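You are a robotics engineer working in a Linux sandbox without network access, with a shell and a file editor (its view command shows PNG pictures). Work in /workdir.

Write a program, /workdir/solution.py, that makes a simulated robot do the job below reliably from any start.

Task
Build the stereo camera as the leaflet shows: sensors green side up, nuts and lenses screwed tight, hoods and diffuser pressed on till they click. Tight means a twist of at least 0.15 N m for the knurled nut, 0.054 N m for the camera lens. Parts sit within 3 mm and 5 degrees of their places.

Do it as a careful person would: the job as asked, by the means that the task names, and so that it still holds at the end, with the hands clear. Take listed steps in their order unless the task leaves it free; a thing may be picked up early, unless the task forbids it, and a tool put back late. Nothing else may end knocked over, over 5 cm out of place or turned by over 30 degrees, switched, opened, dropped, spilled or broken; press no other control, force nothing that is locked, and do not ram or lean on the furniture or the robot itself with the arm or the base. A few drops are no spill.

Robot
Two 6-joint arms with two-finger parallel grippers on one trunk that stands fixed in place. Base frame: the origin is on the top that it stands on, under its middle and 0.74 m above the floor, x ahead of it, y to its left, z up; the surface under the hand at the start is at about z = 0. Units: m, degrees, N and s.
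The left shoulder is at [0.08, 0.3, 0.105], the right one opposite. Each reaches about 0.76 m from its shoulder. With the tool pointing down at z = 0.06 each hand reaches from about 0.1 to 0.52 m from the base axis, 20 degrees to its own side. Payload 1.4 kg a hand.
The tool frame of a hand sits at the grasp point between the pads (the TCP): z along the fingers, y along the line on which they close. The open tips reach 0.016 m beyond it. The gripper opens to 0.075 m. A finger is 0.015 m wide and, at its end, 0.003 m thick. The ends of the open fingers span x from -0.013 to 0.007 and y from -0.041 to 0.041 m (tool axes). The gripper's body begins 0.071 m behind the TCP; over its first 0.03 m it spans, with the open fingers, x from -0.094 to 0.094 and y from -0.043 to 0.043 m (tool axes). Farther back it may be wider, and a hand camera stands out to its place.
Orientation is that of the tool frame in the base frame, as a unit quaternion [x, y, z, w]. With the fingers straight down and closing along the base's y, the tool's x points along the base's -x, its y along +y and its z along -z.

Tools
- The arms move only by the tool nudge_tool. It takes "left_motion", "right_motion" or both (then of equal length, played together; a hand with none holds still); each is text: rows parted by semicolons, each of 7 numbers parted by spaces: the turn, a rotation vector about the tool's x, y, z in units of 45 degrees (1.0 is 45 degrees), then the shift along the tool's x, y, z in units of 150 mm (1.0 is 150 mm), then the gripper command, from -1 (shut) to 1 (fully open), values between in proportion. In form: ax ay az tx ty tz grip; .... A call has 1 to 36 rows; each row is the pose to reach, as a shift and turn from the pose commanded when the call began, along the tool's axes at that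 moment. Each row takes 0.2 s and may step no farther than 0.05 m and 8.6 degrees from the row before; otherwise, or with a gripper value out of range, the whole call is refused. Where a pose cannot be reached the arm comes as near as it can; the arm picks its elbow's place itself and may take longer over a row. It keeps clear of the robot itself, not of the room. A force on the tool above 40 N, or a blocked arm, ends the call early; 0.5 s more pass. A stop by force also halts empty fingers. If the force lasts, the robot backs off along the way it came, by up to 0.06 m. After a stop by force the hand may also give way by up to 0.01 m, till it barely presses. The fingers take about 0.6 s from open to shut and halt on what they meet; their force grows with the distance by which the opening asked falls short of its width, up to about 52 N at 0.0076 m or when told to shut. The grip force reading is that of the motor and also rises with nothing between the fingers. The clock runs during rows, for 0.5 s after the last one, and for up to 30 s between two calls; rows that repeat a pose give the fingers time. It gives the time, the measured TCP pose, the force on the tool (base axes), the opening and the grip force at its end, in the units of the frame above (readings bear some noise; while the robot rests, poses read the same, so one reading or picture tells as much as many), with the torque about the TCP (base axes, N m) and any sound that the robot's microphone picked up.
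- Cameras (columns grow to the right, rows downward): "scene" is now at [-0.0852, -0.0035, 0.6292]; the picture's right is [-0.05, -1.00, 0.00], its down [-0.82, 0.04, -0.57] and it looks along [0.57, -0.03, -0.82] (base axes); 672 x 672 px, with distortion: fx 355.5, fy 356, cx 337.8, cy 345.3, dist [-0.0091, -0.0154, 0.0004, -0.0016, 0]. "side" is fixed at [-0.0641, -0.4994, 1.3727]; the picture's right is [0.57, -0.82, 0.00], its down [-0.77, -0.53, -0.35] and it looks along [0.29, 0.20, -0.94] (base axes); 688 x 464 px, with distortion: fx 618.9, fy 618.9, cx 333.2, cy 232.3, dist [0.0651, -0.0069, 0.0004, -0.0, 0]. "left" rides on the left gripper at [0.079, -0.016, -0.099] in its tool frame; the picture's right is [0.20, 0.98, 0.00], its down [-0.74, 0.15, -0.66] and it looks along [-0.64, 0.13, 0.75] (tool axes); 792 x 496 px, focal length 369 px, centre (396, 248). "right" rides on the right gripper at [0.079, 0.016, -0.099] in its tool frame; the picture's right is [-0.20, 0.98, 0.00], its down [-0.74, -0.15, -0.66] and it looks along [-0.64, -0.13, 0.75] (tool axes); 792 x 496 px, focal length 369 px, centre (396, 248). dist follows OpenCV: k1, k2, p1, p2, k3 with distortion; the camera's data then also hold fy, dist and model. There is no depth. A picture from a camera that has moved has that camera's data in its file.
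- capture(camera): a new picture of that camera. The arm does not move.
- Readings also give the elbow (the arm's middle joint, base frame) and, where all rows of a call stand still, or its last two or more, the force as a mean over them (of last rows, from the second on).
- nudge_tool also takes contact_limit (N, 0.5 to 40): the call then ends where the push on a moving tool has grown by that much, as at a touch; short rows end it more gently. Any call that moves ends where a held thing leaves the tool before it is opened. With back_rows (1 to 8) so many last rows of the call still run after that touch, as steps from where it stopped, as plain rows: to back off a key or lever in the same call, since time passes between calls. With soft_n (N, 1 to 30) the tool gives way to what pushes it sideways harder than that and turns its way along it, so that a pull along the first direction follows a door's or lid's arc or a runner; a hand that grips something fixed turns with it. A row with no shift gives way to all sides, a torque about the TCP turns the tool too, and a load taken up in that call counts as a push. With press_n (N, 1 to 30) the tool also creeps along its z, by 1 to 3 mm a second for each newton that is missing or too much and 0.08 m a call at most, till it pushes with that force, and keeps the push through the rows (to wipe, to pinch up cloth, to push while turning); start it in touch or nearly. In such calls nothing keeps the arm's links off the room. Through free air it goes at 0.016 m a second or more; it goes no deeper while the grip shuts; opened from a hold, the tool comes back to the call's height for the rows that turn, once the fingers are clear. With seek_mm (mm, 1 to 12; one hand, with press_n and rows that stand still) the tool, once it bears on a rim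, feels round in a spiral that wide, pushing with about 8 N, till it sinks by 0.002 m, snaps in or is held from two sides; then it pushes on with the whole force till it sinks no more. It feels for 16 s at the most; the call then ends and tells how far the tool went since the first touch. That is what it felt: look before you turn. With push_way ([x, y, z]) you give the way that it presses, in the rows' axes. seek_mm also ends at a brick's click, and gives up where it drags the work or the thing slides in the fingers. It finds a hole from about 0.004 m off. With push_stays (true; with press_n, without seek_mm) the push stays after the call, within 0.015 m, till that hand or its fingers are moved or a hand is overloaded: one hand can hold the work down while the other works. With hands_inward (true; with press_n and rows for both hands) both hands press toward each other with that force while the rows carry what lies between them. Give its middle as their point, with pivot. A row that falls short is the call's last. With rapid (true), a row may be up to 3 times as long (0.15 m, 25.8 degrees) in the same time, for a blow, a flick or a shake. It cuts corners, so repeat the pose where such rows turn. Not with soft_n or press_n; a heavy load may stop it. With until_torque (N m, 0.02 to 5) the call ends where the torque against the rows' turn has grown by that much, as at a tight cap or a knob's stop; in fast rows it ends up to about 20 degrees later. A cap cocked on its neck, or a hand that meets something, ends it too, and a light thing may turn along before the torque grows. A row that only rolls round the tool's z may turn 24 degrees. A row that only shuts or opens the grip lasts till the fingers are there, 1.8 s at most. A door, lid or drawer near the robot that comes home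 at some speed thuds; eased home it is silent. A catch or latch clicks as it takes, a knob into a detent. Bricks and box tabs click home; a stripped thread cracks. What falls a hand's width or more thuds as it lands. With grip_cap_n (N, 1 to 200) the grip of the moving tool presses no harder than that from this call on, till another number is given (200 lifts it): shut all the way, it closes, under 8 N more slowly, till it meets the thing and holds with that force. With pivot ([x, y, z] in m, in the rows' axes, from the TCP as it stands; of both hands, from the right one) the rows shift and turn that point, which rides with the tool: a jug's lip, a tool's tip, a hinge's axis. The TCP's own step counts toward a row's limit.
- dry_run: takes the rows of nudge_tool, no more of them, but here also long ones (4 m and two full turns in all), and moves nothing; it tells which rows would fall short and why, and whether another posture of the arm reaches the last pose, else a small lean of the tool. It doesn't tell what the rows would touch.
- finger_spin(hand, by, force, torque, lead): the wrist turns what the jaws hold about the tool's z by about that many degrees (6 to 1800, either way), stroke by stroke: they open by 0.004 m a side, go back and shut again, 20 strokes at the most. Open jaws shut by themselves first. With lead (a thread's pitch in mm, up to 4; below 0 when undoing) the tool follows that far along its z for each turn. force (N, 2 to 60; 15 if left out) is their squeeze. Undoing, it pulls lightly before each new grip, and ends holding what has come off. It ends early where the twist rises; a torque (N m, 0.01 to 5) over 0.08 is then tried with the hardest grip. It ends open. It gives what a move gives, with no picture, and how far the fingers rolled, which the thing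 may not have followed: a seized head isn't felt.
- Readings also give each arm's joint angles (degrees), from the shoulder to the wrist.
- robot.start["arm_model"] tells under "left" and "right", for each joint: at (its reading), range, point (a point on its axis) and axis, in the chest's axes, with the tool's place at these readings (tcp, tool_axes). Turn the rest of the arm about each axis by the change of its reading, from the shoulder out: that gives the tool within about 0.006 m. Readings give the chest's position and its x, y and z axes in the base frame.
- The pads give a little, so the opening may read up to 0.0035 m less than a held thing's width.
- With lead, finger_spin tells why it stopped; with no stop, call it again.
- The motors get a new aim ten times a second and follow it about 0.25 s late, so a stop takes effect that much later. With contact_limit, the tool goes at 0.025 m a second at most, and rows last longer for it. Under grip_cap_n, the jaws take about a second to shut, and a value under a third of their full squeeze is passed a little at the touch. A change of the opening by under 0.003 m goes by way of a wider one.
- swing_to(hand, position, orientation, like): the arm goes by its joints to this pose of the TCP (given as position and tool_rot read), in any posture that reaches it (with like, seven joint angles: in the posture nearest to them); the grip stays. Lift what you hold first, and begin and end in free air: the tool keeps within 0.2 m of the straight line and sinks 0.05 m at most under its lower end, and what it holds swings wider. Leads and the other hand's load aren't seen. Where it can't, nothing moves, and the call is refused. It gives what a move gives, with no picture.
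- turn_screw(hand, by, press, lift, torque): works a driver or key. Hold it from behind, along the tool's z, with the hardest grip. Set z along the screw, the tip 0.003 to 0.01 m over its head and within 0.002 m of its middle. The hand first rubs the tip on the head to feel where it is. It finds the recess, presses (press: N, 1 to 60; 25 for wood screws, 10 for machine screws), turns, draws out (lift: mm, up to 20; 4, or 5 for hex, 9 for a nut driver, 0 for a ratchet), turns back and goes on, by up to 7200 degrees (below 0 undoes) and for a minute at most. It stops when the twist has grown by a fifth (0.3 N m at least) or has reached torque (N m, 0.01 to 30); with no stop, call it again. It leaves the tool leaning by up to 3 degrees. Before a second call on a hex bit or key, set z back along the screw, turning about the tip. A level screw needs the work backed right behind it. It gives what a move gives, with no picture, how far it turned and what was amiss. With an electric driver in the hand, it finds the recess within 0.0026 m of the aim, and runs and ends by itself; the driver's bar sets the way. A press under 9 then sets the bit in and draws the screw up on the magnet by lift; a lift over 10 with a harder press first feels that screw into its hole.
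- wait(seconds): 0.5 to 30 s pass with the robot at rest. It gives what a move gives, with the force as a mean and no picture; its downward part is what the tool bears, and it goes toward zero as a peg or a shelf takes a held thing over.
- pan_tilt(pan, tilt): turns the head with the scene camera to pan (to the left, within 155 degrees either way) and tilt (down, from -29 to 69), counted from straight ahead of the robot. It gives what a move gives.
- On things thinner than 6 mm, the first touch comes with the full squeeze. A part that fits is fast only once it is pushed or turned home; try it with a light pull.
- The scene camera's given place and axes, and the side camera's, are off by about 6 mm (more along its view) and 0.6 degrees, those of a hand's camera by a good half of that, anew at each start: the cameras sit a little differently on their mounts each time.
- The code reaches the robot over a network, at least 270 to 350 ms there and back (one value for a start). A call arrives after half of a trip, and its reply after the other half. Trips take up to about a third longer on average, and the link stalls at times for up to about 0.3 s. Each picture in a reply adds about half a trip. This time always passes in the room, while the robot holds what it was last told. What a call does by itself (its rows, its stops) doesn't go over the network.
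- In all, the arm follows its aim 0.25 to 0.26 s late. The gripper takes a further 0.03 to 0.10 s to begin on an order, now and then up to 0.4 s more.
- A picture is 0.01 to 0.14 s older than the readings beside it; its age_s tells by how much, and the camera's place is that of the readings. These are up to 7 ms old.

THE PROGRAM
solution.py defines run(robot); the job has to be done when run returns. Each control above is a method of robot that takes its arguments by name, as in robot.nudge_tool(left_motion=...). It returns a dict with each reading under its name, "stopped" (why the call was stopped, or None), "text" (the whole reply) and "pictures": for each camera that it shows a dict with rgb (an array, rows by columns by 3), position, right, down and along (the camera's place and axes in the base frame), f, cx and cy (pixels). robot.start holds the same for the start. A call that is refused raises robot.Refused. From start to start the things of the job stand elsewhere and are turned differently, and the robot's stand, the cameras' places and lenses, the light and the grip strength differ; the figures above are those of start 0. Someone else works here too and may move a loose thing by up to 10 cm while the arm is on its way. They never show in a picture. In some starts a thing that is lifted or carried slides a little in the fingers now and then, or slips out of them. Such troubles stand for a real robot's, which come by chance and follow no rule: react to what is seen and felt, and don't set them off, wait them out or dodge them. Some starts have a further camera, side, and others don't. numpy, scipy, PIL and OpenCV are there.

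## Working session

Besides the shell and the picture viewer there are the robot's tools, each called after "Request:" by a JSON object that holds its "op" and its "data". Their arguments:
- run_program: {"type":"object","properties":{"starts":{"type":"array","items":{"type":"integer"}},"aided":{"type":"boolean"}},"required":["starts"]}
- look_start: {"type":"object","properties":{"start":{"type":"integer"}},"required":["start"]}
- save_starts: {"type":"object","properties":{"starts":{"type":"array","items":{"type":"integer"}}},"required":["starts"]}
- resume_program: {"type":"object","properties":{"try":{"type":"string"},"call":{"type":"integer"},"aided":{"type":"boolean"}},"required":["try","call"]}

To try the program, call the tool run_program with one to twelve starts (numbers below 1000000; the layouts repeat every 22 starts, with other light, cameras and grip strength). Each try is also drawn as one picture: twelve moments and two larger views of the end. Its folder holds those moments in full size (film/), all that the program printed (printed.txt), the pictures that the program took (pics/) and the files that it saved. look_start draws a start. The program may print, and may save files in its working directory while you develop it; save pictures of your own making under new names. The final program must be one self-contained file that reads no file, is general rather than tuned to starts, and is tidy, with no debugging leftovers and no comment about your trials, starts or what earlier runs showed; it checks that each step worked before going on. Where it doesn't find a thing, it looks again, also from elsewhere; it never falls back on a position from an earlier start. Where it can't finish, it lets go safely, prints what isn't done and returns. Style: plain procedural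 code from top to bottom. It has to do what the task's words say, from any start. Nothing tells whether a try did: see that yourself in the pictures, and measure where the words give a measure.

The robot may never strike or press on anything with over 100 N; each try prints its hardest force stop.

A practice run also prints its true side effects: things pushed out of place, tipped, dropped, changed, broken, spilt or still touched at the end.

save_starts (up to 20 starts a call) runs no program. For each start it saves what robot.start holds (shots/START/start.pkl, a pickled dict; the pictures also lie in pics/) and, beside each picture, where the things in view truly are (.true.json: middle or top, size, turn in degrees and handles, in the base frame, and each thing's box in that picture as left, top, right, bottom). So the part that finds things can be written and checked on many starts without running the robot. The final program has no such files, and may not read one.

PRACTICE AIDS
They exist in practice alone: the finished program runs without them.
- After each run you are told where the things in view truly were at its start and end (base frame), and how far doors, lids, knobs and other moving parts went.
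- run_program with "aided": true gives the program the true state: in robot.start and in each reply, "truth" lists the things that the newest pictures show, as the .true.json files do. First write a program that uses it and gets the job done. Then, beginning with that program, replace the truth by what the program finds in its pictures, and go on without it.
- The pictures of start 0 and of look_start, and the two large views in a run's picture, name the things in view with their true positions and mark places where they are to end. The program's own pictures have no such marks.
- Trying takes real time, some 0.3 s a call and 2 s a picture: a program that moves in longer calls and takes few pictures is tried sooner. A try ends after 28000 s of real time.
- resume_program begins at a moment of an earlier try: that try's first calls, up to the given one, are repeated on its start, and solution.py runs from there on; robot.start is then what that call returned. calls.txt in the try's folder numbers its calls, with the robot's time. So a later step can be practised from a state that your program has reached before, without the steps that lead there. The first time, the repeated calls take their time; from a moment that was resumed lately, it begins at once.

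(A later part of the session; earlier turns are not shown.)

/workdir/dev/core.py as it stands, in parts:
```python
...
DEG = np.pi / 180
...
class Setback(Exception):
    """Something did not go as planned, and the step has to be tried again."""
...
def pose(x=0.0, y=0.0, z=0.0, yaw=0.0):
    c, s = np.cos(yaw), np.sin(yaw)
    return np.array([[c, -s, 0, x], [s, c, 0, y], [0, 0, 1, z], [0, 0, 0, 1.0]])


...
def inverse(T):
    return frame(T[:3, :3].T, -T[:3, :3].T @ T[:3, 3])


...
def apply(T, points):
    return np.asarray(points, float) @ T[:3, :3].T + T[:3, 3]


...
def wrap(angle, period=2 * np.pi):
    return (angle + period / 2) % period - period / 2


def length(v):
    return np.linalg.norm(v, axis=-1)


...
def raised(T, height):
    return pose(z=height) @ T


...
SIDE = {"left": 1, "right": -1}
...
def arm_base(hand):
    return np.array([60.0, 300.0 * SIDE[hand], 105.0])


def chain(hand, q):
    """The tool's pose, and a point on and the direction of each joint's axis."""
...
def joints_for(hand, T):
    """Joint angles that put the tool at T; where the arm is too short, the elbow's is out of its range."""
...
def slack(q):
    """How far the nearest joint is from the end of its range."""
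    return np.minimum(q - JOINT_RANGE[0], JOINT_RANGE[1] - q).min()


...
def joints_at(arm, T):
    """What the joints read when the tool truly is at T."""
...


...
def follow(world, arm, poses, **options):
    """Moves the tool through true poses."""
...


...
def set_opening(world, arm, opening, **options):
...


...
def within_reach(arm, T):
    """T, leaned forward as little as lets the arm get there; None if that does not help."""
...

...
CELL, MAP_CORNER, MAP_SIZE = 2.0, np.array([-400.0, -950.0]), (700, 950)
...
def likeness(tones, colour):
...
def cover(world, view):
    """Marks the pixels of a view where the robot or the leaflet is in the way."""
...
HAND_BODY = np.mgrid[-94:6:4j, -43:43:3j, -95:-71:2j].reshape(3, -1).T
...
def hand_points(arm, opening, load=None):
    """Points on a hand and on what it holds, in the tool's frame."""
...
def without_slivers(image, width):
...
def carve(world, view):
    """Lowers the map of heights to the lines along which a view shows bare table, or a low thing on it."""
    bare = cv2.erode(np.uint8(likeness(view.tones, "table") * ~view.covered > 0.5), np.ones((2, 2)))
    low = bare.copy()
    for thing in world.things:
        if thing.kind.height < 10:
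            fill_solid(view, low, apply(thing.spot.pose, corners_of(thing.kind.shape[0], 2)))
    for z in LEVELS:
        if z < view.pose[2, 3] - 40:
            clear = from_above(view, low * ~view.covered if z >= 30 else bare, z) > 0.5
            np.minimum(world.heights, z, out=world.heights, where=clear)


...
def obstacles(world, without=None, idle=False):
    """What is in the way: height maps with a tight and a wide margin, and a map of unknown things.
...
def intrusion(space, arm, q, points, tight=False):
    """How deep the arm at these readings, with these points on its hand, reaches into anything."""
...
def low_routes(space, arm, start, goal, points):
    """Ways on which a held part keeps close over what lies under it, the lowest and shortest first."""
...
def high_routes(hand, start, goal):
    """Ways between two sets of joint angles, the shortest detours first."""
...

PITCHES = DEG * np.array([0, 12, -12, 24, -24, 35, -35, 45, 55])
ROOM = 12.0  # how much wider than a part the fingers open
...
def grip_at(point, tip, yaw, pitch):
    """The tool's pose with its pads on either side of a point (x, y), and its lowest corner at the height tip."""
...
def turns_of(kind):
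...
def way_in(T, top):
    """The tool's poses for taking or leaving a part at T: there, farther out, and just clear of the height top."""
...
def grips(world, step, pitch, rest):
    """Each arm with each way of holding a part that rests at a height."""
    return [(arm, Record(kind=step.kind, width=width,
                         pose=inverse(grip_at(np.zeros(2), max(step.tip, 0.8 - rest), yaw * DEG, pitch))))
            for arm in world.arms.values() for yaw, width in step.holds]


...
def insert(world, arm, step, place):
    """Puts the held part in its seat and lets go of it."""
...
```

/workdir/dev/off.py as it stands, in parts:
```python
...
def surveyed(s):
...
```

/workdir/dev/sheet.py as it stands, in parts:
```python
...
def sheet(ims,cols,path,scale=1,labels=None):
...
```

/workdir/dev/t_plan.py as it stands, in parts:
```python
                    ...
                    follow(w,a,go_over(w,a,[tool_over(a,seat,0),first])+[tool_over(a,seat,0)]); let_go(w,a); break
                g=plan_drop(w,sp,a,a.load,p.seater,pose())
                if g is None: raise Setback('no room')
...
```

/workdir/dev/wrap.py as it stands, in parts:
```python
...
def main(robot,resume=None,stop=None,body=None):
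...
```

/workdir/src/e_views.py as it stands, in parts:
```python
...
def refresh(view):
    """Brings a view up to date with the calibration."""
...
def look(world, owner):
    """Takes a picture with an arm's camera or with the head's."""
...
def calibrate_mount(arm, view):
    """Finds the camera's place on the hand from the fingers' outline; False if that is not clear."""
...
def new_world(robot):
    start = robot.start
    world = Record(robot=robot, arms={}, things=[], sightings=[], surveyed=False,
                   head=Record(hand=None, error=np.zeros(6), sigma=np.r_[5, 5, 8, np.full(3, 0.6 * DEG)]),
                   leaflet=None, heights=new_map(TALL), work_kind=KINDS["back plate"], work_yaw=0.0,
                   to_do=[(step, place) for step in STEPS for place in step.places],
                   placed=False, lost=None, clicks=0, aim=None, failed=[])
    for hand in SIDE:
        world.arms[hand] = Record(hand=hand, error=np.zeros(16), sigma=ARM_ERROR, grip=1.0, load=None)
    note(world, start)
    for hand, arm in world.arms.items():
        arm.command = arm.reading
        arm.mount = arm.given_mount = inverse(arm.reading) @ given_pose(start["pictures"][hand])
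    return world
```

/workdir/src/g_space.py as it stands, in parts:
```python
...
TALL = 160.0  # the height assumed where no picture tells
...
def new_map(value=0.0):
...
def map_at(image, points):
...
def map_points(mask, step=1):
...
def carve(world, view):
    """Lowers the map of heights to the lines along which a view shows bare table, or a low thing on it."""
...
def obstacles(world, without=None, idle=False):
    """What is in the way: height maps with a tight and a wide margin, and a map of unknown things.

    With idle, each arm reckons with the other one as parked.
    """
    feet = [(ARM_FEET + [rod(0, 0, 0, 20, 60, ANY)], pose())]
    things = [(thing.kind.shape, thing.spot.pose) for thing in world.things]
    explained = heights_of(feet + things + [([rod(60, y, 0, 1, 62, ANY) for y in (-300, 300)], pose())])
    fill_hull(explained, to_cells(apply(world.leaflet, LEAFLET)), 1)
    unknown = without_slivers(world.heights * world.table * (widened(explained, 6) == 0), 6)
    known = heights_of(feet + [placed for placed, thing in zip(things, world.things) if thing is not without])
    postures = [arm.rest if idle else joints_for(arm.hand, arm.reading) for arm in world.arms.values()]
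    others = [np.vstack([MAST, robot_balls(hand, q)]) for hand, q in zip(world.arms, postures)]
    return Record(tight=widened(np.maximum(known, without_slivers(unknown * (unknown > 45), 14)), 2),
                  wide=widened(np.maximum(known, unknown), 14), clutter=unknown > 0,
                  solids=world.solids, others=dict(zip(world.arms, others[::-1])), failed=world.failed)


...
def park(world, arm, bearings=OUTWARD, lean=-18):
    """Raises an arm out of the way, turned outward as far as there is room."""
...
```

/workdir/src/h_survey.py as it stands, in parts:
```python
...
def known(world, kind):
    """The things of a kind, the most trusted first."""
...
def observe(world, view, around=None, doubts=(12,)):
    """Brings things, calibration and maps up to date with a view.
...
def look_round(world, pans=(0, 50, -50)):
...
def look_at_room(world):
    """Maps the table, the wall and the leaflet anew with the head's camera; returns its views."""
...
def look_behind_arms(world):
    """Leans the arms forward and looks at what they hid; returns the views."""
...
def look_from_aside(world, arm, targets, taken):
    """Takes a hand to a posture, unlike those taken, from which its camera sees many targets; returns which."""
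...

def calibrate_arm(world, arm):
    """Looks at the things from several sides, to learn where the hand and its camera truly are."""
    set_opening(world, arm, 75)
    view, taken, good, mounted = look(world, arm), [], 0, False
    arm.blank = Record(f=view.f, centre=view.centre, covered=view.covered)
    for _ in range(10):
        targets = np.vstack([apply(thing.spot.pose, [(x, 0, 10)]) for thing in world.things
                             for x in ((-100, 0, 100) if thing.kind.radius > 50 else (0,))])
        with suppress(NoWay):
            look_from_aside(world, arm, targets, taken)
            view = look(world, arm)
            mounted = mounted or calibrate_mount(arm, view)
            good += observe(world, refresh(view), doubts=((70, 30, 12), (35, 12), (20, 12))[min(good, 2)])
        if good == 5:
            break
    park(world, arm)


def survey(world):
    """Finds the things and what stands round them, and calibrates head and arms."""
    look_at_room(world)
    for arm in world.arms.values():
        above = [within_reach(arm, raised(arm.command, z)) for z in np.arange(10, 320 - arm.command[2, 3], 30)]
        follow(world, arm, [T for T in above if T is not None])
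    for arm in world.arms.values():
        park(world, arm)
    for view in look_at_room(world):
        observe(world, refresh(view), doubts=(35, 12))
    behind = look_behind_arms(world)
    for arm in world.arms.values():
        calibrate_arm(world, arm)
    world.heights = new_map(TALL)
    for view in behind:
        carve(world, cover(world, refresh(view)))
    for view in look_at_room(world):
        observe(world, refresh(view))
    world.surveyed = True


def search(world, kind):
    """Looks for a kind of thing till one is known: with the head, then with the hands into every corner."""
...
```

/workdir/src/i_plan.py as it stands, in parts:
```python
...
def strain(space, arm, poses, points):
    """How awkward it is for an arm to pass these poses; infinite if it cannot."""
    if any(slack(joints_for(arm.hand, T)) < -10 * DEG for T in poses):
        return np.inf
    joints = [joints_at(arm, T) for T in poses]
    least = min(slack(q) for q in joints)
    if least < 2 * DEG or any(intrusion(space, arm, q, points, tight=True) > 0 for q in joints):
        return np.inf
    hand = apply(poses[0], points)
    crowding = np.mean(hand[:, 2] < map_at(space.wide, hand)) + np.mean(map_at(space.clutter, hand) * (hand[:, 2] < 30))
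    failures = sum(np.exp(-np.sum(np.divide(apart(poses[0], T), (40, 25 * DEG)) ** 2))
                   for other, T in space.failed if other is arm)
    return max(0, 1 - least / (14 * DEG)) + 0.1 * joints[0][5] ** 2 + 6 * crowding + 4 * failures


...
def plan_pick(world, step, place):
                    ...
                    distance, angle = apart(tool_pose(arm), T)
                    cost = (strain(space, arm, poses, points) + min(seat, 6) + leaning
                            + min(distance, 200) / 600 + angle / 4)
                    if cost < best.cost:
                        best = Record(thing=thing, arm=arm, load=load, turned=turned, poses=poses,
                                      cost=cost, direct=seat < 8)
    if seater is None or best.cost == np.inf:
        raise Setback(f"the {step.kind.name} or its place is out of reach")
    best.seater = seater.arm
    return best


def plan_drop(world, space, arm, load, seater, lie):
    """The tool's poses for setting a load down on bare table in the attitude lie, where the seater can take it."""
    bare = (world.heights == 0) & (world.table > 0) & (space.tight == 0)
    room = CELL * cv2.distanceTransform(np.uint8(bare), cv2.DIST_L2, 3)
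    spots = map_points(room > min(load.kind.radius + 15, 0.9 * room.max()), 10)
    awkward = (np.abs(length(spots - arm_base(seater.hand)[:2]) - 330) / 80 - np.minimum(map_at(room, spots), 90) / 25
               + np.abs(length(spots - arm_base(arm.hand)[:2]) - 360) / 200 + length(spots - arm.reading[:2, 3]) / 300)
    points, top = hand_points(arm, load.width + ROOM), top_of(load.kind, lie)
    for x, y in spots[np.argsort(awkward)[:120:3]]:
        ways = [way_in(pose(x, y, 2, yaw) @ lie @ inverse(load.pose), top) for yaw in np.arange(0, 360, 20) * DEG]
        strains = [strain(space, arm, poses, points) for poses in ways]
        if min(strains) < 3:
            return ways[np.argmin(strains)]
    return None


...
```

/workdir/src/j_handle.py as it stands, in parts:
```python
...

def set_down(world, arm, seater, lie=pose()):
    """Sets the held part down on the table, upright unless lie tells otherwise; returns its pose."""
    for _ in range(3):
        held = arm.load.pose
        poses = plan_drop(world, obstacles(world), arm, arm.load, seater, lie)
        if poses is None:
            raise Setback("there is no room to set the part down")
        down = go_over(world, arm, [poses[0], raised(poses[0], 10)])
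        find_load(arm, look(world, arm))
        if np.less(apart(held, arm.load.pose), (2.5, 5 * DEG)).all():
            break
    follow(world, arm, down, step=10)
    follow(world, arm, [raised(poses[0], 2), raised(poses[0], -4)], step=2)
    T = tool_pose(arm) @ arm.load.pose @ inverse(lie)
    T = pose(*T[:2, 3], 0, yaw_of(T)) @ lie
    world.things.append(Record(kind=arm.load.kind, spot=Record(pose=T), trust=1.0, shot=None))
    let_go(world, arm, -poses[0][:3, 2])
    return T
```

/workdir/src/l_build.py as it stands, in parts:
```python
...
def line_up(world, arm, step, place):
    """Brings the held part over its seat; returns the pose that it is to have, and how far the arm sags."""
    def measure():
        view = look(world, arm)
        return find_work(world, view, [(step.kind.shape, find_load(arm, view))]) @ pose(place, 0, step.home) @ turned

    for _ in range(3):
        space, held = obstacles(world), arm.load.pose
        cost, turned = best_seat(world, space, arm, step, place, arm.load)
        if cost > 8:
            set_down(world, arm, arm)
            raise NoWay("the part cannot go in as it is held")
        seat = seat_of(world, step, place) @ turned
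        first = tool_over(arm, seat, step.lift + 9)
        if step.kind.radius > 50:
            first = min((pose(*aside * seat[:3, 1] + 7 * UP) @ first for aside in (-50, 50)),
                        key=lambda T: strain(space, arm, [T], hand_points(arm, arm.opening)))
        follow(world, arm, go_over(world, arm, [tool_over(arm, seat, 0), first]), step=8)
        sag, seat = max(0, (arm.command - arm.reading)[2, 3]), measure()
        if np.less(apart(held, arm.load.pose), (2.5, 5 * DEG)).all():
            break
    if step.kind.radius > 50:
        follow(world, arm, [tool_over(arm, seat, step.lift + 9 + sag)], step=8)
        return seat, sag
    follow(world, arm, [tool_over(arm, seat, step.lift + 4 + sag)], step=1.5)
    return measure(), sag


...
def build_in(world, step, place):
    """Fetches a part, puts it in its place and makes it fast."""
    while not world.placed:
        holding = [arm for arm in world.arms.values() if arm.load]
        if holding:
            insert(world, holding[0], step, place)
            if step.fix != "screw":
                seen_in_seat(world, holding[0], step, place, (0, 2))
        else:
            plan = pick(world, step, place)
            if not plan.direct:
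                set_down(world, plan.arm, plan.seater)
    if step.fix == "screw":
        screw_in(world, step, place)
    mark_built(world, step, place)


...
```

View /workdir/view/c1.png

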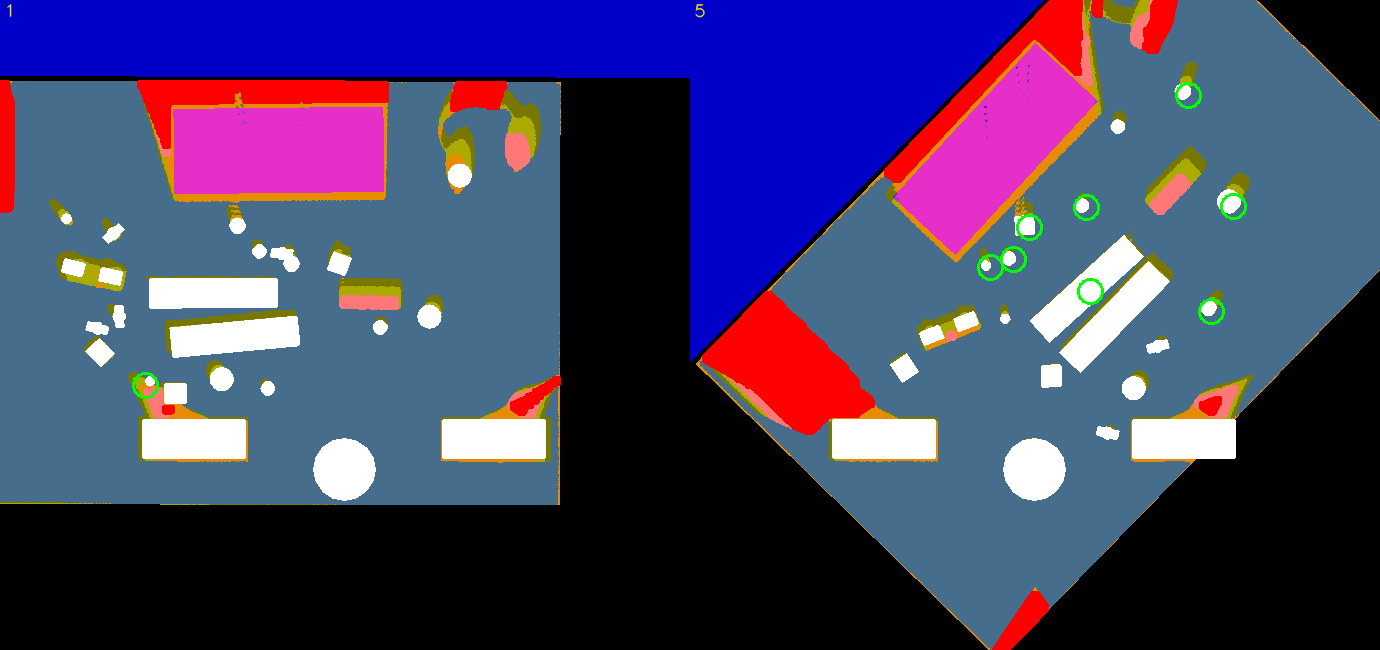

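View /workdir/view/c.png

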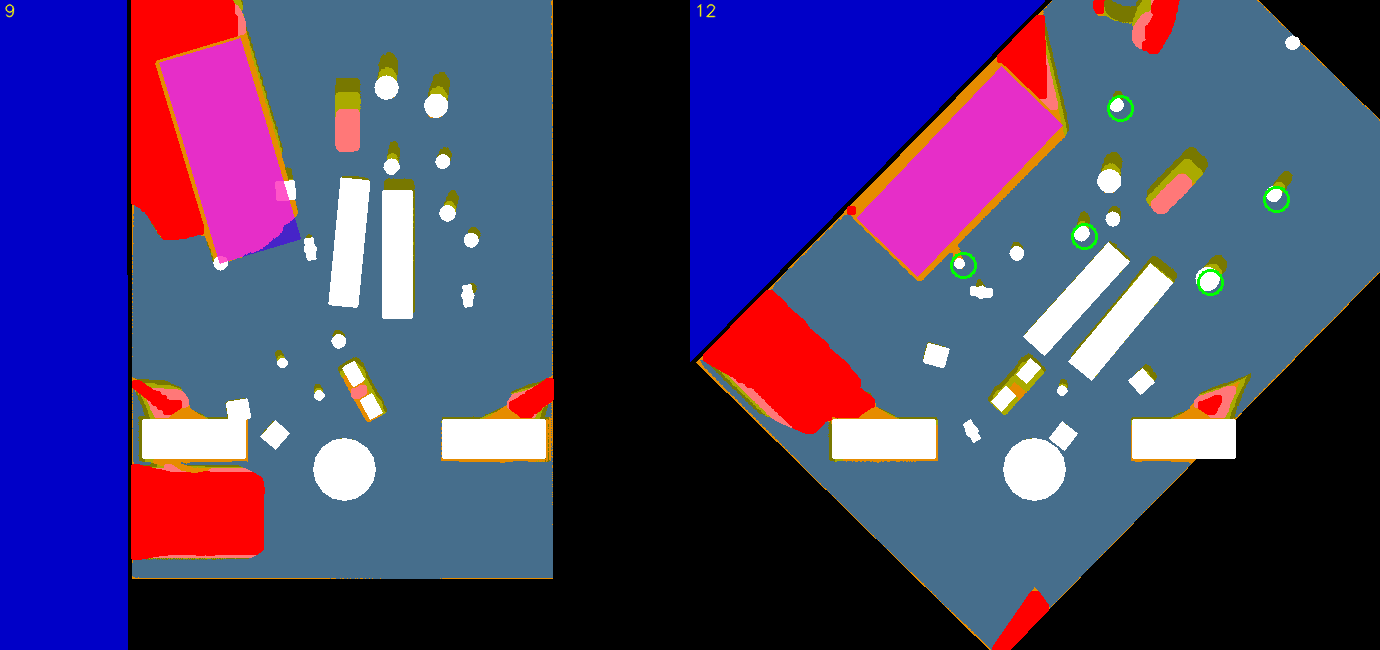

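```bash
cd /workdir/dev; cat > /tmp/reach.py <<'EOF'
import sys; sys.path.insert(0,'/workdir/dev')
from off import *
for s,name,xy in ((5,'lens',(756,-297)),(12,'nut',(729,-164)),(9,'hood',(764,-84)),(9,'hood',(727,-183))):
    w=surveyed(s); step=[x for x in STEPS if x.kind.name==name][0]
    t=min(w.things,key=lambda t:length(t.spot.pose[:2,3]-xy)); sp=obstacles(w,t,idle=True); print(s,name,xy)
    for pitch in np.array([35,45,50,55,60,65,70,75,80])*DEG:
        best=None
        for arm,load in grips(w,step,pitch,0):
            if arm.hand!='right': continue
            pts=hand_points(arm,load.width+ROOM)
            for turned in turns_of(step.kind):
                T=t.spot.pose@turned@inverse(load.pose); P=way_in(T,step.kind.height)
                if any(slack(joints_for(arm.hand,U))<-20*DEG for U in P): continue
                J=[joints_at(arm,U) for U in P]; sl=min(slack(q) for q in J)/DEG
                if best is None or sl>best[0]: best=(sl,[round(intrusion(sp,arm,q,pts,tight=True),1) for q in J],(J[0]/DEG).round(0),apply(T,pts)[:,2].min().round(1))
        print('  ',round(pitch/DEG),best)
EOF
python /tmp/reach.py
```

```text
5 lens (756, -297)
   35 (np.float64(-12.239214888208759), [np.float64(39.5), np.float64(27.9), np.float64(16.3)], array([ -1.,  75., -76., -33.,   9.,  13.]), np.float64(16.7))
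   45 (np.float64(-12.239214888208759), [np.float64(-10.8), np.float64(-22.0), np.float64(-8.4)], array([ -6.,  76., -76., -33.,  33.,  41.]), np.float64(16.7))
   50 (np.float64(-12.239214888208759), [np.float64(-3.7), np.float64(-13.9), np.float64(-24.0)], array([ -8.,  77., -76., -25.,  45.,  58.]), np.float64(16.7))
   55 (np.float64(1.6533513913348425), [np.float64(-4.0), np.float64(44.0), np.float64(52.0)], array([ -1.,  73., -62., -62.,   0.,  -1.]), np.float64(3.5))
   60 (np.float64(20.515217500814348), [np.float64(9.3), np.float64(58.1), np.float64(66.8)], array([ -1.,  65., -43., -78.,   0.,  -1.]), np.float64(-9.8))
   65 (np.float64(31.157341446791932), [np.float64(22.4), np.float64(72.9), np.float64(83.4)], array([ -1.,  62., -33., -91.,   0.,  -1.]), np.float64(-22.9))
   70 (np.float64(38.74448408628606), [np.float64(35.3), np.float64(76.6), np.float64(88.9)], array([  -1.,   60.,  -25., -102.,    0.,   -1.]), np.float64(-35.8))
   75 (np.float64(44.33955800116472), [np.float64(47.7), np.float64(80.7), np.float64(105.5)], array([  -1.,   60.,  -20., -112.,    0.,   -1.]), np.float64(-48.2))
   80 (np.float64(46.51498290501782), [np.float64(59.6), np.float64(55.7), np.float64(111.8)], array([  -1.,   60.,  -16., -122.,    0.,   -1.]), np.float64(-60.2))
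12 nut (729, -164)
   35 (np.float64(-12.239214888208759), [np.float64(-4.9), np.float64(-13.2), np.float64(-21.6)], array([ 13.,  76., -76., -34.,  -7., -10.]), np.float64(5.7))
   45 (np.float64(-12.239214888208759), [np.float64(6.6), np.float64(-2.9), np.float64(-12.6)], array([ 13.,  77., -76., -45.,  -9.,  -9.]), np.float64(5.7))
   50 (np.float64(5.317320454099306), [np.float64(-6.2), np.float64(-14.7), np.float64(-23.2)], array([  9.,  71., -59., -60.,   5.,   3.]), np.float64(5.7))
   55 (np.float64(24.11389419629433), [np.float64(2.4), np.float64(-6.1), np.float64(-14.6)], array([  9.,  63., -40., -76.,   5.,   3.]), np.float64(-2.9))
   60 (np.float64(35.25792396542919), [np.float64(16.3), np.float64(7.8), np.float64(-0.7)], array([  9.,  59., -29., -88.,   6.,   3.]), np.float64(-16.8))
   65 (np.float64(43.46104838682415), [np.float64(30.0), np.float64(21.5), np.float64(13.0)], array([  9.,  57., -21., -99.,   6.,   2.]), np.float64(-30.5))
   70 (np.float64(49.758711846566875), [np.float64(43.4), np.float64(35.7), np.float64(28.0)], array([   9.,   56.,  -14., -110.,    6.,    2.]), np.float64(-43.9))
   75 (np.float64(51.32186000543204), [np.float64(92.5), np.float64(86.7), np.float64(71.4)], array([  13.,   57.,  -11., -119.,  -12.,   -4.]), np.float64(-57.0))
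   80 (np.float64(47.71521809110353), [np.float64(69.1), np.float64(65.1), np.float64(61.2)], array([  18.,   61.,  -15., -122.,  -32.,   -7.]), np.float64(-69.6))
9 hood (764, -84)
   35 (np.float64(-12.239214888208759), [np.float64(48.3), np.float64(37.7), np.float64(23.6)], array([ 12.,  77., -76.,  -9.,  34.,  75.]), np.float64(13.7))
   45 (np.float64(-12.239214888208759), [np.float64(48.7), np.float64(36.7), np.float64(11.2)], array([ 10.,  79., -76.,   3.,  45.,  97.]), np.float64(13.7))
   50 (np.float64(-12.239214888208759), [np.float64(-0.1), np.float64(-16.3), np.float64(-33.2)], array([ 17.,  79., -76., -52.,  -2.,  -1.]), np.float64(13.7))
   55 (np.float64(-12.239214888208759), [np.float64(34.3), np.float64(19.5), np.float64(-26.8)], array([ 20.,  80., -76., -57., -16., -12.]), np.float64(3.9))
   60 (np.float64(-12.239214888208759), [np.float64(12.8), np.float64(-2.4), np.float64(-13.6)], array([ 14.,  81., -76., -64.,  14.,   8.]), np.float64(-9.4))
   65 (np.float64(11.020900650837348), [np.float64(52.4), np.float64(40.6), np.float64(25.3)], array([ 17.,  71., -53., -85.,  -1.,  -2.]), np.float64(-22.5))
   70 (np.float64(23.06487866176946), [np.float64(62.8), np.float64(57.4), np.float64(39.8)], array([ 17.,  68., -41., -98.,  -2.,  -2.]), np.float64(-35.4))
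   75 (np.float64(30.72640932481492), [np.float64(64.6), np.float64(71.7), np.float64(54.1)], array([  17.,   66.,  -33., -109.,   -2.,   -1.]), np.float64(-47.8))
   80 (np.float64(35.93831093187686), [np.float64(66.9), np.float64(85.6), np.float64(68.2)], array([  17.,   66.,  -28., -119.,   -2.,   -1.]), np.float64(-59.8))
9 hood (727, -183)
   35 (np.float64(-12.239214888208759), [np.float64(2.3), np.float64(-12.9), np.float64(-28.2)], array([  9.,  75., -76., -34.,   3.,   5.]), np.float64(13.7))
   45 (np.float64(-12.239214888208759), [np.float64(-7.8), np.float64(-25.3), np.float64(-44.2)], array([  9.,  76., -76., -45.,   4.,   4.]), np.float64(13.7))
   50 (np.float64(15.170655204684309), [np.float64(-14.2), np.float64(-28.7), np.float64(-43.2)], array([  9.,  64., -49., -66.,   6.,   3.]), np.float64(13.7))
   55 (np.float64(29.319968615218727), [np.float64(-4.4), np.float64(-17.3), np.float64(-30.2)], array([  8.,  58., -35., -80.,   6.,   3.]), np.float64(3.9))
   60 (np.float64(39.23815079573546), [np.float64(8.9), np.float64(-2.4), np.float64(-13.6)], array([  8.,  55., -25., -91.,   6.,   3.]), np.float64(-9.4))
   65 (np.float64(46.90922308015537), [np.float64(22.0), np.float64(12.5), np.float64(3.0)], array([   8.,   53.,  -17., -102.,    7.,    2.]), np.float64(-22.5))
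   70 (np.float64(52.9688483438247), [np.float64(37.1), np.float64(27.2), np.float64(19.5)], array([   8.,   52.,  -11., -113.,    7.,    2.]), np.float64(-35.4))
   75 (np.float64(52.70928798060366), [np.float64(47.3), np.float64(41.5), np.float64(35.7)], array([   4.,   55.,  -11., -118.,   26.,    7.]), np.float64(-47.8))
   80 (np.float64(44.48946043072594), [np.float64(59.3), np.float64(55.4), np.float64(60.3)], array([  17.,   57.,  -10., -126.,  -31.,   -7.]), np.float64(-59.8))
```

```bash
cd /workdir/dev; ls ../runs | tail -14; python - <<'EOF'
import json,glob
for n in (1,5,12):
    for f in glob.glob(f'/workdir/shots/{n}/pics/*scene.true.json'):
        for t in json.load(open(f))['things']:
            if t['name'] not in ('camera back plate','sensor board','light filter','lens holder','brass spacer','blue projector','orange front plate','knurled nut','camera lens','lens hood','white diffuser'): print(n,t)
EOF
python - <<'EOF'
import sys; sys.path.insert(0,'/workdir/dev')
from sheet import sheet
import cv2,glob
ims=[cv2.imread(glob.glob(f'/workdir/shots/{n}/pics/*scene.png')[0])[:,:,::-1] for n in (5,12)]
sheet(ims,2,'/workdir/view/c.png',1,[5,12])
EOF
```

```text
025_start8
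025_start9
026_start5
026_start9
027_start1
027_start12
027_start14
027_start15
027_start16
027_start17
027_start19
027_start20
027_start21
027_start8
```

View /workdir/view/c.png

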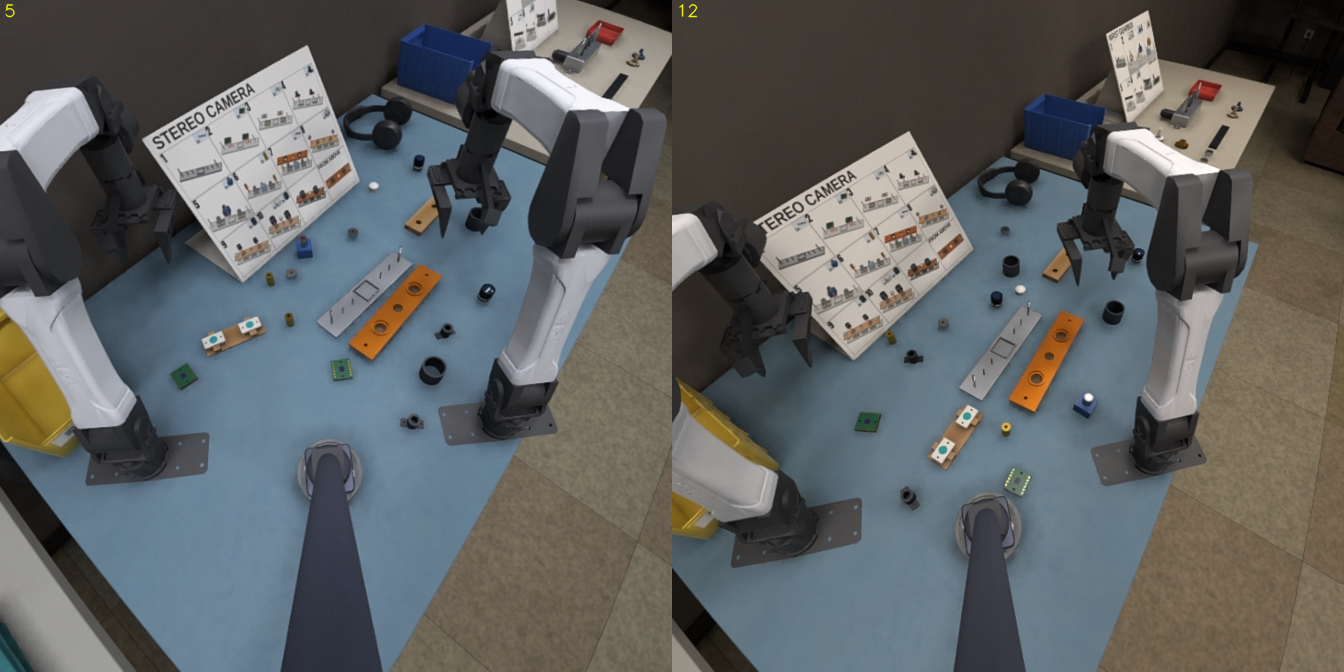

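```bash
cd /workdir; python - <<'EOF'
import re
def sub(f,a,b):
    s=open('src/'+f).read(); assert s.count(a)==1,(f,a,s.count(a)); open('src/'+f,'w').write(s.replace(a,b))
sub('g_space.py','''    """Lowers the map of heights to the lines along which a view shows bare table, or a low thing on it."""
    bare = cv2.erode(np.uint8(likeness(view.tones, "table") * ~view.covered > 0.5), np.ones((2, 2)))
    low = bare.copy()
''','''    """Lowers the map of heights to the lines along which a view shows bare table, a wooden rest or a flat part."""
    bare, wood = (np.uint8(likeness(view.tones, colour) * ~view.covered > 0.5) for colour in ("table", "wood"))
    low = cv2.morphologyEx(bare | np.uint8(without_slivers(wood, 6)), cv2.MORPH_CLOSE, np.ones((3, 3)))
    bare = cv2.erode(bare, np.ones((2, 2)))
''')
sub('i_plan.py','PITCHES = DEG * np.array([0, 12, -12, 24, -24, 35, -35, 45, 55])','PITCHES = DEG * np.array([0, 12, -12, 24, -24, 35, -35, 45, 50, 54, 57])')
sub('i_plan.py','''    """Each arm with each way of holding a part that rests at a height."""
    return [(arm, Record(kind=step.kind, width=width,
                         pose=inverse(grip_at(np.zeros(2), max(step.tip, 0.8 - rest), yaw * DEG, pitch))))
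''','''    """Each arm with each way of holding a part that rests at a height. A flat hand has to grip it higher."""
    body = apply(grip_at(np.zeros(2), rest, 0, pitch), HAND_BODY)[:, 2].min()
    tip = max(step.tip, 0.8 - rest, min(4 - body, step.kind.shape[0].z1 - 8))
    return [(arm, Record(kind=step.kind, width=width, pose=inverse(grip_at(np.zeros(2), tip, yaw * DEG, pitch))))
''')
EOF
python dev/build.py; cd dev; cat > /tmp/nw.py <<'EOF'
import sys; sys.path.insert(0,'/workdir/dev'); sys.argv=sys.argv[:1]+sys.argv[1:]
import core, numpy as np
from core import *
old=core.travel
def tr(w,space,arm,goal,opening=None,then=()):
    try: return old(w,space,arm,goal,opening,then)
    except NoWay:
        pts=hand_points(arm,max(arm.opening,opening or 0),arm.load); start=joints_for(arm.hand,arm.command)
        print('NOWAY',arm.hand,(start/DEG).round(),(goal/DEG).round(),chain(arm.hand,start)[0][:3,3].round(),chain(arm.hand,goal)[0][:3,3].round(),[round(intrusion(space,arm,q,pts)) for q in (start,goal)])
        for i,way in enumerate(list(low_routes(space,arm,start,goal,pts))[:2]+list(high_routes(arm.hand,start,goal))[:10]):
            print('  ',round(min(slack(q) for q in way)/DEG),[round(intrusion(space,arm,q,pts)) for q in way])
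        raise
core.travel=tr
exec(open('/workdir/dev/t_plan.py').read())
EOF
python /tmp/nw.py 9 12
```

```text
NOWAY left [-38. -31.  57. -25.  -1.  44.] [-127.   30.   -7.  -25.   -1.  -67.] [116. 213.  39.] [-144.  -33.   47.] [9, 21]
   18 [9, 3, -1, -4, -5, -5, -4, -4, -10, -27, -1, -30, -1, -2, 12, 30, 32, 29, 42, 56, 68, 62, 63, 67, 59, 46, 33, 22, 31, 31, 20, 21]
   18 [9, 7, 3, 3, 2, 2, 0, -2, 0, 6, 10, 13, 12, 10, 5, 0, -3, -3, -2, -2, 5, 13, 23, 36, 33, 29, 39, 53, 64, 62, 59, 64, 58, 46, 35, 24, 34, 27, 20, 21]
   18 [9, 3, -2, -5, -9, -14, -19, -26, -31, -32, -35, -37, -38, -39, 15, 15, -7, 9, 20, 31, 37, 48, 44, 44, 46, 43, 31, 29, 25, 21]
   18 [9, 9, 7, 6, 4, 1, -3, -8, -14, -21, -28, -34, -39, -45, -48, 0, 0, -9, 5, 16, 26, 30, 35, 44, 45, 54, 57, 45, 27, 25, 21, 21]
   18 [9, 9, 17, 17, 17, 16, 13, 10, 6, 1, -5, -12, -19, -27, -35, -44, -21, -21, -14, 2, 16, 27, 28, 30, 43, 53, 52, 69, 65, 46, 32, 24, 22, 21]
   18 [9, 11, 22, 32, 34, 35, 35, 34, 32, 29, 26, 21, 15, 9, 2, -6, -14, -22, -31, -23, -7, 9, 27, 31, 27, 37, 48, 65, 57, 57, 57, 46, 29, 23, 25, 21]
   17 [9, -1, -8, -8, -8, -9, -11, -14, -17, -21, -25, -30, -35, -41, -45, -49, -47, -31, -14, 3, 18, 25, 29, 28, 38, 53, 60, 57, 64, 55, 39, 21, 33, 26, 21]
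   17 [9, 8, 4, -3, -4, 3, 13, 18, 8, -3, -13, -24, -34, -44, -53, -33, -4, 22, 29, 56, 58, 54, 21, 18, 15, 12, 7, 3, 3, 14, 28, 31, 21]
   12 [9, -5, -11, -16, -15, -14, -14, -14, -14, -15, -16, -18, -20, -22, -25, -28, -31, -34, -38, -28, -17, -10, 0, 9, 11, 20, 27, 34, 31, 25, 24, 20, 5, 16, 24, 25, 26, 21]
   12 [9, 5, -3, -7, -9, -11, -12, -11, -14, -14, -16, -20, -25, -32, -39, -8, 19, 34, 31, 28, -2, 8, 16, 22, 24, 21, 15, 12, 25, 27, 21]
   5 [9, -5, -11, -16, -22, -27, -25, -22, -19, -17, -14, -12, -10, -8, -7, -5, -4, -3, -2, -2, -1, -1, -1, -1, -1, -2, -2, -3, -4, -6, -7, -9, 0, 12, 21, -17, -6, 6, 14, 24, 23, 26, 21]
   5 [9, 0, -7, -11, -15, -19, -23, -27, -21, -16, -11, -7, -4, -2, -1, -1, -2, 25, 26, 26, 26, 30, 35, -12, -2, 14, 24, 21, 23, 27, 21]
9: boar r12 boar l0!!NO FREE WAY WAS FOUND@GO_OVER  filt r0 filt r24 hold r0 hold r24 proj !!THE PROJECTOR OR ITS PLACE IS OUT OF REACH@PLAN_PICK  spac r0 spac r35 plat r12 nut r0[r0/230] nut r35[r45/110] lens r12[r12/210] lens r35>r24[r35/120] hood r50>r12 hood !!THE HOOD OR ITS PLACE IS OUT OF REACH@PLAN_PICK  diff r24  16s rows 923
NOWAY left [-31.  17. -23.  -6.  -1. -92.] [-129.   30.  -26.   -8.   -1.  -74.] [412. 137. 206.] [-165.  -41.  137.] [-3, 11]
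   4 [-1, -88, -90, -91, -58, -37, -20, -16, -22, -4, -12, -24, -25, -13, -1, -4, -17, -18, -3, -2, -1, -8, -1, -3, -3, -3, -3, -1, 1, 1, 4, 9, 12, 17, 20, 21, 21, 17, 11, 5, 11, 11]
   2 [-1, -88, -89, -91, -62, -34, -30, -10, -13, -2, -5, -19, -33, -20, -2, -1, -17, -24, -2, -1, -12, -8, -2, -2, -2, 0, 10, 20, 18, 14, 18, 14, 20, 27, 30, 28, 26, 21, 14, 6, 11, 11]
   3 [-3, -101, -118, -123, -140, -137, -126, -84, -92, -112, -108, -89, -64, -41, -20, -6, 1, 10, 26, 29, 15, 11]
   3 [-3, -22, -111, -132, -154, -159, -155, -144, -102, -99, -139, -115, -89, -64, -39, -17, -1, 7, 18, 38, 46, 33, 14, 11]
   3 [-3, -25, -47, -124, -144, -165, -169, -169, -168, -127, -123, -140, -115, -90, -64, -39, -14, 7, 12, 21, 47, 66, 52, 26, 14, 11]
   3 [-3, -32, -114, -130, -147, -166, -172, -171, -171, -171, -167, -155, -130, -104, -78, -52, -25, 2, 30, 32, 50, 51, 44, 29, 32, 16, 11]
   3 [-3, -72, -93, -113, -135, -149, -147, -144, -142, -127, -111, -83, -54, -26, 2, 30, 32, 59, 61, 55, 25, 22, 19, 11]
   3 [-3, -3, -44, -68, -98, -102, -106, -110, -114, -106, -99, -95, -94, -92, -92, -92, -92, -91, -91, -91, -64, -61, -70, -66, -37, -4, 25, 50, 56, 58, 25, 25, 25, 23, 21, 18, 15, 11, 24, 29, 27, 11]
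   3 [-3, -72, -93, -97, -100, -120, -142, -145, -143, -142, -117, -67, -65, -43, -13, 10, 32, 23, 16, 11, 20, 23, 24, 19, 11]
   3 [-3, -4, -69, -98, -101, -106, -110, -115, -110, -100, -93, -87, -84, -80, -78, -78, -77, -77, -76, -76, -75, -74, -73, -53, -21, 15, 24, 29, 32, 5, -1, 7, 15, 21, 24, 25, 23, 18, 20, 28, 11]
   3 [-3, -88, -94, -98, -100, -101, -106, -119, -119, -117, -115, -114, -103, -80, -58, -48, -54, -65, -70, -42, -12, 15, 16, 25, 16, 11]
   3 [-3, -17, -97, -101, -105, -110, -115, -116, -101, -86, -73, -62, -54, -47, -41, -40, -39, -38, -37, -36, -35, -34, -33, -32, -31, -30, -29, -28, -27, -26, -35, -21, -16, -12, -3, 12, 22, 25, 20, 25, 11]
12: boar l0 boar r12 filt l0 filt r0 hold r0 hold r12 proj r0 spac r0 spac l0!!NO FREE WAY WAS FOUND@GO_OVER  plat r0 nut l0[l0/230] nut r54>r0[r0/180] lens r0[r0/200] lens r24[r0/180] hood r0 hood r24 diff r12  14s rows 1158
```

```bash
cd /workdir; cat > dev/ed.py <<'EOF'
def sub(f,a,b):
    s=open('/workdir/src/'+f).read(); assert s.count(a)==1,(f,a,s.count(a)); open('/workdir/src/'+f,'w').write(s.replace(a,b))
def between(f,a,b,new):
    s=open('/workdir/src/'+f).read(); assert s.count(a)==1,(f,a,s.count(a)); i=s.index(a); j=len(s) if b is None else s.index(b,i+len(a)); open('/workdir/src/'+f,'w').write(s[:i]+new+s[j:])
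EOF
cd dev; python - <<'EOF'
from ed import *
between('h_survey.py','def calibrate_arm(',None,'''def calibrate_arm(world, arm):
    """Looks at the things from several sides, to learn where the hand and its camera truly are; returns the views."""
    set_opening(world, arm, 75)
    view, taken, views, mounted = look(world, arm), [], [], False
    arm.blank = Record(f=view.f, centre=view.centre, covered=view.covered)
    for _ in range(10):
        targets = np.vstack([apply(thing.spot.pose, [(x, 0, 10)]) for thing in world.things
                             for x in ((-100, 0, 100) if thing.kind.radius > 50 else (0,))])
        with suppress(NoWay):
            look_from_aside(world, arm, targets, taken)
            view = look(world, arm)
            mounted = mounted or calibrate_mount(arm, view)
            if observe(world, refresh(view), doubts=((70, 30, 12), (35, 12), (20, 12))[min(len(views), 2)]):
                views.append(view)
        if len(views) == 5:
            break
    park(world, arm)
    return views


def look_into_shadows(world, arm):
    """Looks at the places next to parts, on an arm's side, that no picture has shown to be free."""
    taken = []
    for _ in range(3):
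        places = map_points(obstacles(world).unknown > 45, 4)
        gaps = length(places[:, None] - [thing.spot.pose[:2, 3] for thing in world.things]).min(1)
        places = places[(gaps < 50) & (SIDE[arm.hand] * places[:, 1] > 0)]
        if len(places) > 4:
            with suppress(NoWay):
                look_from_aside(world, arm, np.c_[places, np.full(len(places), 10)], taken)
                observe(world, look(world, arm))
    park(world, arm)


def survey(world):
    """Finds the things and what stands round them, and calibrates head and arms."""
    look_at_room(world)
    for arm in world.arms.values():
        above = [within_reach(arm, raised(arm.command, z)) for z in np.arange(10, 320 - arm.command[2, 3], 30)]
        follow(world, arm, [T for T in above if T is not None])
    for arm in world.arms.values():
        park(world, arm)
    for view in look_at_room(world):
        observe(world, refresh(view), doubts=(35, 12))
    earlier = look_behind_arms(world) + [view for arm in world.arms.values() for view in calibrate_arm(world, arm)]
    world.heights = new_map(TALL)
    for view in earlier:
        carve(world, cover(world, refresh(view)))
    for view in look_at_room(world):
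        observe(world, refresh(view))
    world.surveyed = True
    for arm in world.arms.values():
        look_into_shadows(world, arm)


def search(world, kind):
    """Looks for a kind of thing till one is known: with the head, then with the hands into every corner."""
    for arm in world.arms.values():
        park(world, arm)
    look_round(world, (0, 50, 100, -50, -100))
    if not known(world, kind):
        look_behind_arms(world)
    unsure = map_points(without_slivers(obstacles(world).unknown, 10), 5)
    targets = np.vstack([np.c_[unsure, np.full(len(unsure), 10)], *[thing.spot.pose[:3, 3] for thing in world.things]])
    for arm in list(world.arms.values()) * 2:
        taken = []
        for _ in range(4):
            if known(world, kind):
                return
            with suppress(NoWay):
                targets = targets[~look_from_aside(world, arm, targets, taken)]
                observe(world, look(world, arm))
        park(world, arm)
    if not known(world, kind):
        raise Setback(f"no {kind.name} was found")
''')
sub('g_space.py','clutter=unknown > 0,','unknown=unknown,')
sub('i_plan.py','''    crowding = np.mean(hand[:, 2] < map_at(space.wide, hand)) + np.mean(map_at(space.clutter, hand) * (hand[:, 2] < 30))
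''','''    crowding = sum(np.mean(hand[:, 2] < map_at(heights, hand)) for heights in (space.wide, space.unknown))
''')
sub('i_plan.py','''    best.seater = seater.arm
''','''    world.seater = seater.arm
''')
between('i_plan.py','def plan_drop(','    points, top =','''def plan_drop(world, space, arm, load, lie):
    """The tool's poses for setting a load down on bare table in the attitude lie, where the seater can take it."""
    bare = (world.heights == 0) & (world.table > 0) & (space.tight == 0)
    room = CELL * cv2.distanceTransform(np.uint8(bare), cv2.DIST_L2, 3)
    spots = map_points(room > min(load.kind.radius + 15, 0.9 * room.max()), 10)
    own, seaters = (length(spots - arm_base(one.hand)[:2]) for one in (arm, world.seater or arm))
    awkward = (np.abs(seaters - 330) / 80 + np.abs(own - 360) / 200 + length(spots - arm.reading[:2, 3]) / 300
               + np.maximum(120 - spots[:, 0], 0) / 50 - np.minimum(map_at(room, spots), 80) / 25)
''')
sub('j_handle.py','def set_down(world, arm, seater, lie=pose()):','def set_down(world, arm, lie=pose()):')
sub('j_handle.py','arm.load, seater, lie)','arm.load, lie)')
s=open('../src/l_build.py').read().replace('set_down(world, arm, arm)','set_down(world, arm)').replace('set_down(world, plan.arm, plan.seater)','set_down(world, plan.arm)'); open('../src/l_build.py','w').write(s)
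sub('e_views.py','aim=None, failed=[])','aim=None, failed=[], seater=None)')
s=open('t_plan.py').read().replace('a.load,p.seater,pose()','a.load,pose()'); open('t_plan.py','w').write(s)
EOF
python build.py; python t_plan.py 9 12; cat > ../solution.py <<'EOF'
import sys
sys.path.insert(0,'/workdir/dev')
import wrap
def run(robot):
    wrap.main(robot)
EOF
```

```text
9: boar r12 boar l0>r24 filt r0 filt r24 hold r0 hold r24 proj !!THE PROJECTOR OR ITS PLACE IS OUT OF REACH@PLAN_PICK  spac r0 spac r35 plat r12 nut r0[r0/230] nut r35[r45/110] lens r12[r12/210] lens r35>r24[r35/120] hood r50>r12 hood !!THE HOOD OR ITS PLACE IS OUT OF REACH@PLAN_PICK  diff r24  14s rows 994
12: boar l0 boar r12 filt l0 filt r0 hold r0 hold r12 proj r0 spac r0 spac l0>r0 plat r0 nut l0[l0/230] nut r54>r0[r0/180] lens r0[r0/200] lens r24[r0/180] hood r0 hood r24 diff r12  12s rows 1232
```

Request:
{"op": "run_program", "data": {"starts": [22,23], "aided": true}}

```text
start 22: the program ran to its end; ended at 1821 s after 844 calls; force stops 0; side effects: none; picture: runs/028_start22/film.png
truly, at the start (base frame, m): camera back plate middle [0.351, -0.063, 0.027], turned 132.0 degrees; sensor board middle [0.193, -0.148, 0.004], turned 102.0 degrees; light filter middle [0.185, 0.187, 0.016], turned -26.0 degrees; lens holder middle [0.066, 0.143, 0.012], turned -147.0 degrees; brass spacer middle [0.138, -0.166, 0.015], turned 133.0 degrees; sensor board middle [0.331, 0.174, 0.004], turned 141.0 degrees; light filter middle [0.251, 0.155, 0.016], turned -26.0 degrees; lens holder middle [0.201, -0.031, 0.012], turned 110.0 degrees; brass spacer middle [0.433, -0.031, 0.015], turned -70.0 degrees; blue projector middle [0.417, 0.07, 0.023], turned 68.0 degrees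; orange front plate middle [0.316, -0.155, 0.019], turned -50.0 degrees; knurled nut middle [0.565, -0.079, 0.008], turned -174.0 degrees; camera lens middle [0.591, -0.467, 0.017], turned -57.0 degrees; lens hood middle [0.489, -0.33, 0.018], turned -67.0 degrees; knurled nut middle [0.381, -0.327, 0.008], turned 139.0 degrees; camera lens middle [0.534, -0.18, 0.017], turned 114.0 degrees
truly, at the end (base frame, m): camera back plate middle [0.351, -0.063, 0.027], turned 132.0 degrees; sensor board middle [0.139, 0.047, 0.004], turned 80.0 degrees; light filter middle [0.185, 0.187, 0.016], turned -26.0 degrees; lens holder middle [0.066, 0.143, 0.012], turned -147.0 degrees; brass spacer middle [0.138, -0.166, 0.015], turned 133.0 degrees; sensor board middle [0.311, -0.019, 0.012], turned 132.0 degrees; light filter middle [0.251, 0.155, 0.016], turned -26.0 degrees; lens holder middle [0.201, -0.031, 0.012], turned 110.0 degrees; brass spacer middle [0.433, -0.031, 0.015], turned -70.0 degrees; blue projector middle [0.417, 0.07, 0.023], turned 68.0 degrees; orange front plate middle [0.316, -0.155, 0.019], turned -50.0 degrees; knurled nut middle [0.565, -0.079, 0.008], turned -174.0 degrees; camera lens middle [0.591, -0.467, 0.017], turned -57.0 degrees; lens hood middle [0.489, -0.33, 0.018], turned -67.0 degrees; knurled nut middle [0.381, -0.327, 0.008], turned 139.0 degrees; camera lens middle [0.534, -0.18, 0.017], turned 114.0 degrees

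start 23: the program ran to its end; ended at 235 s after 156 calls; force stops 0; side effects: none; picture: runs/028_start23/film.png
truly, at the start (base frame, m): camera back plate middle [0.35, 0.262, 0.027], turned -90.0 degrees; sensor board middle [0.232, 0.488, 0.004], turned 44.0 degrees; light filter middle [0.398, 0.539, 0.016], turned -102.0 degrees; lens holder middle [0.303, 0.45, 0.012], turned -177.0 degrees; brass spacer middle [0.497, 0.556, 0.015], turned -123.0 degrees; sensor board middle [0.151, 0.337, 0.004], turned 92.0 degrees; light filter middle [0.383, 0.467, 0.016], turned -102.0 degrees; lens holder middle [0.467, 0.461, 0.012], turned -49.0 degrees; brass spacer middle [0.169, 0.399, 0.015], turned -3.0 degrees; blue projector middle [0.409, 0.011, 0.023], turned -19.0 degrees; orange front plate middle [0.264, 0.219, 0.019], turned -84.0 degrees; knurled nut middle [0.161, 0.153, 0.008], turned -71.0 degrees; camera lens middle [0.484, 0.214, 0.017], turned -41.0 degrees; lens hood middle [0.179, 0.245, 0.018], turned -99.0 degrees; knurled nut middle [0.433, 0.171, 0.008], turned -86.0 degrees; camera lens middle [0.408, 0.107, 0.017], turned -87.0 degrees
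truly, at the end (base frame, m): camera back plate middle [0.35, 0.262, 0.027], turned -90.0 degrees; sensor board middle [0.349, 0.322, 0.012], turned 90.0 degrees; light filter middle [0.398, 0.539, 0.016], turned -102.0 degrees; lens holder middle [0.303, 0.45, 0.012], turned -177.0 degrees; brass spacer middle [0.497, 0.556, 0.015], turned -123.0 degrees; sensor board middle [0.151, 0.337, 0.004], turned 92.0 degrees; light filter middle [0.383, 0.467, 0.016], turned -102.0 degrees; lens holder middle [0.467, 0.461, 0.012], turned -49.0 degrees; brass spacer middle [0.169, 0.399, 0.015], turned -3.0 degrees; blue projector middle [0.409, 0.011, 0.023], turned -19.0 degrees; orange front plate middle [0.264, 0.219, 0.019], turned -84.0 degrees; knurled nut middle [0.161, 0.153, 0.008], turned -71.0 degrees; camera lens middle [0.484, 0.214, 0.017], turned -41.0 degrees; lens hood middle [0.179, 0.245, 0.018], turned -99.0 degrees; knurled nut middle [0.433, 0.171, 0.008], turned -86.0 degrees; camera lens middle [0.408, 0.107, 0.017], turned -87.0 degrees
```

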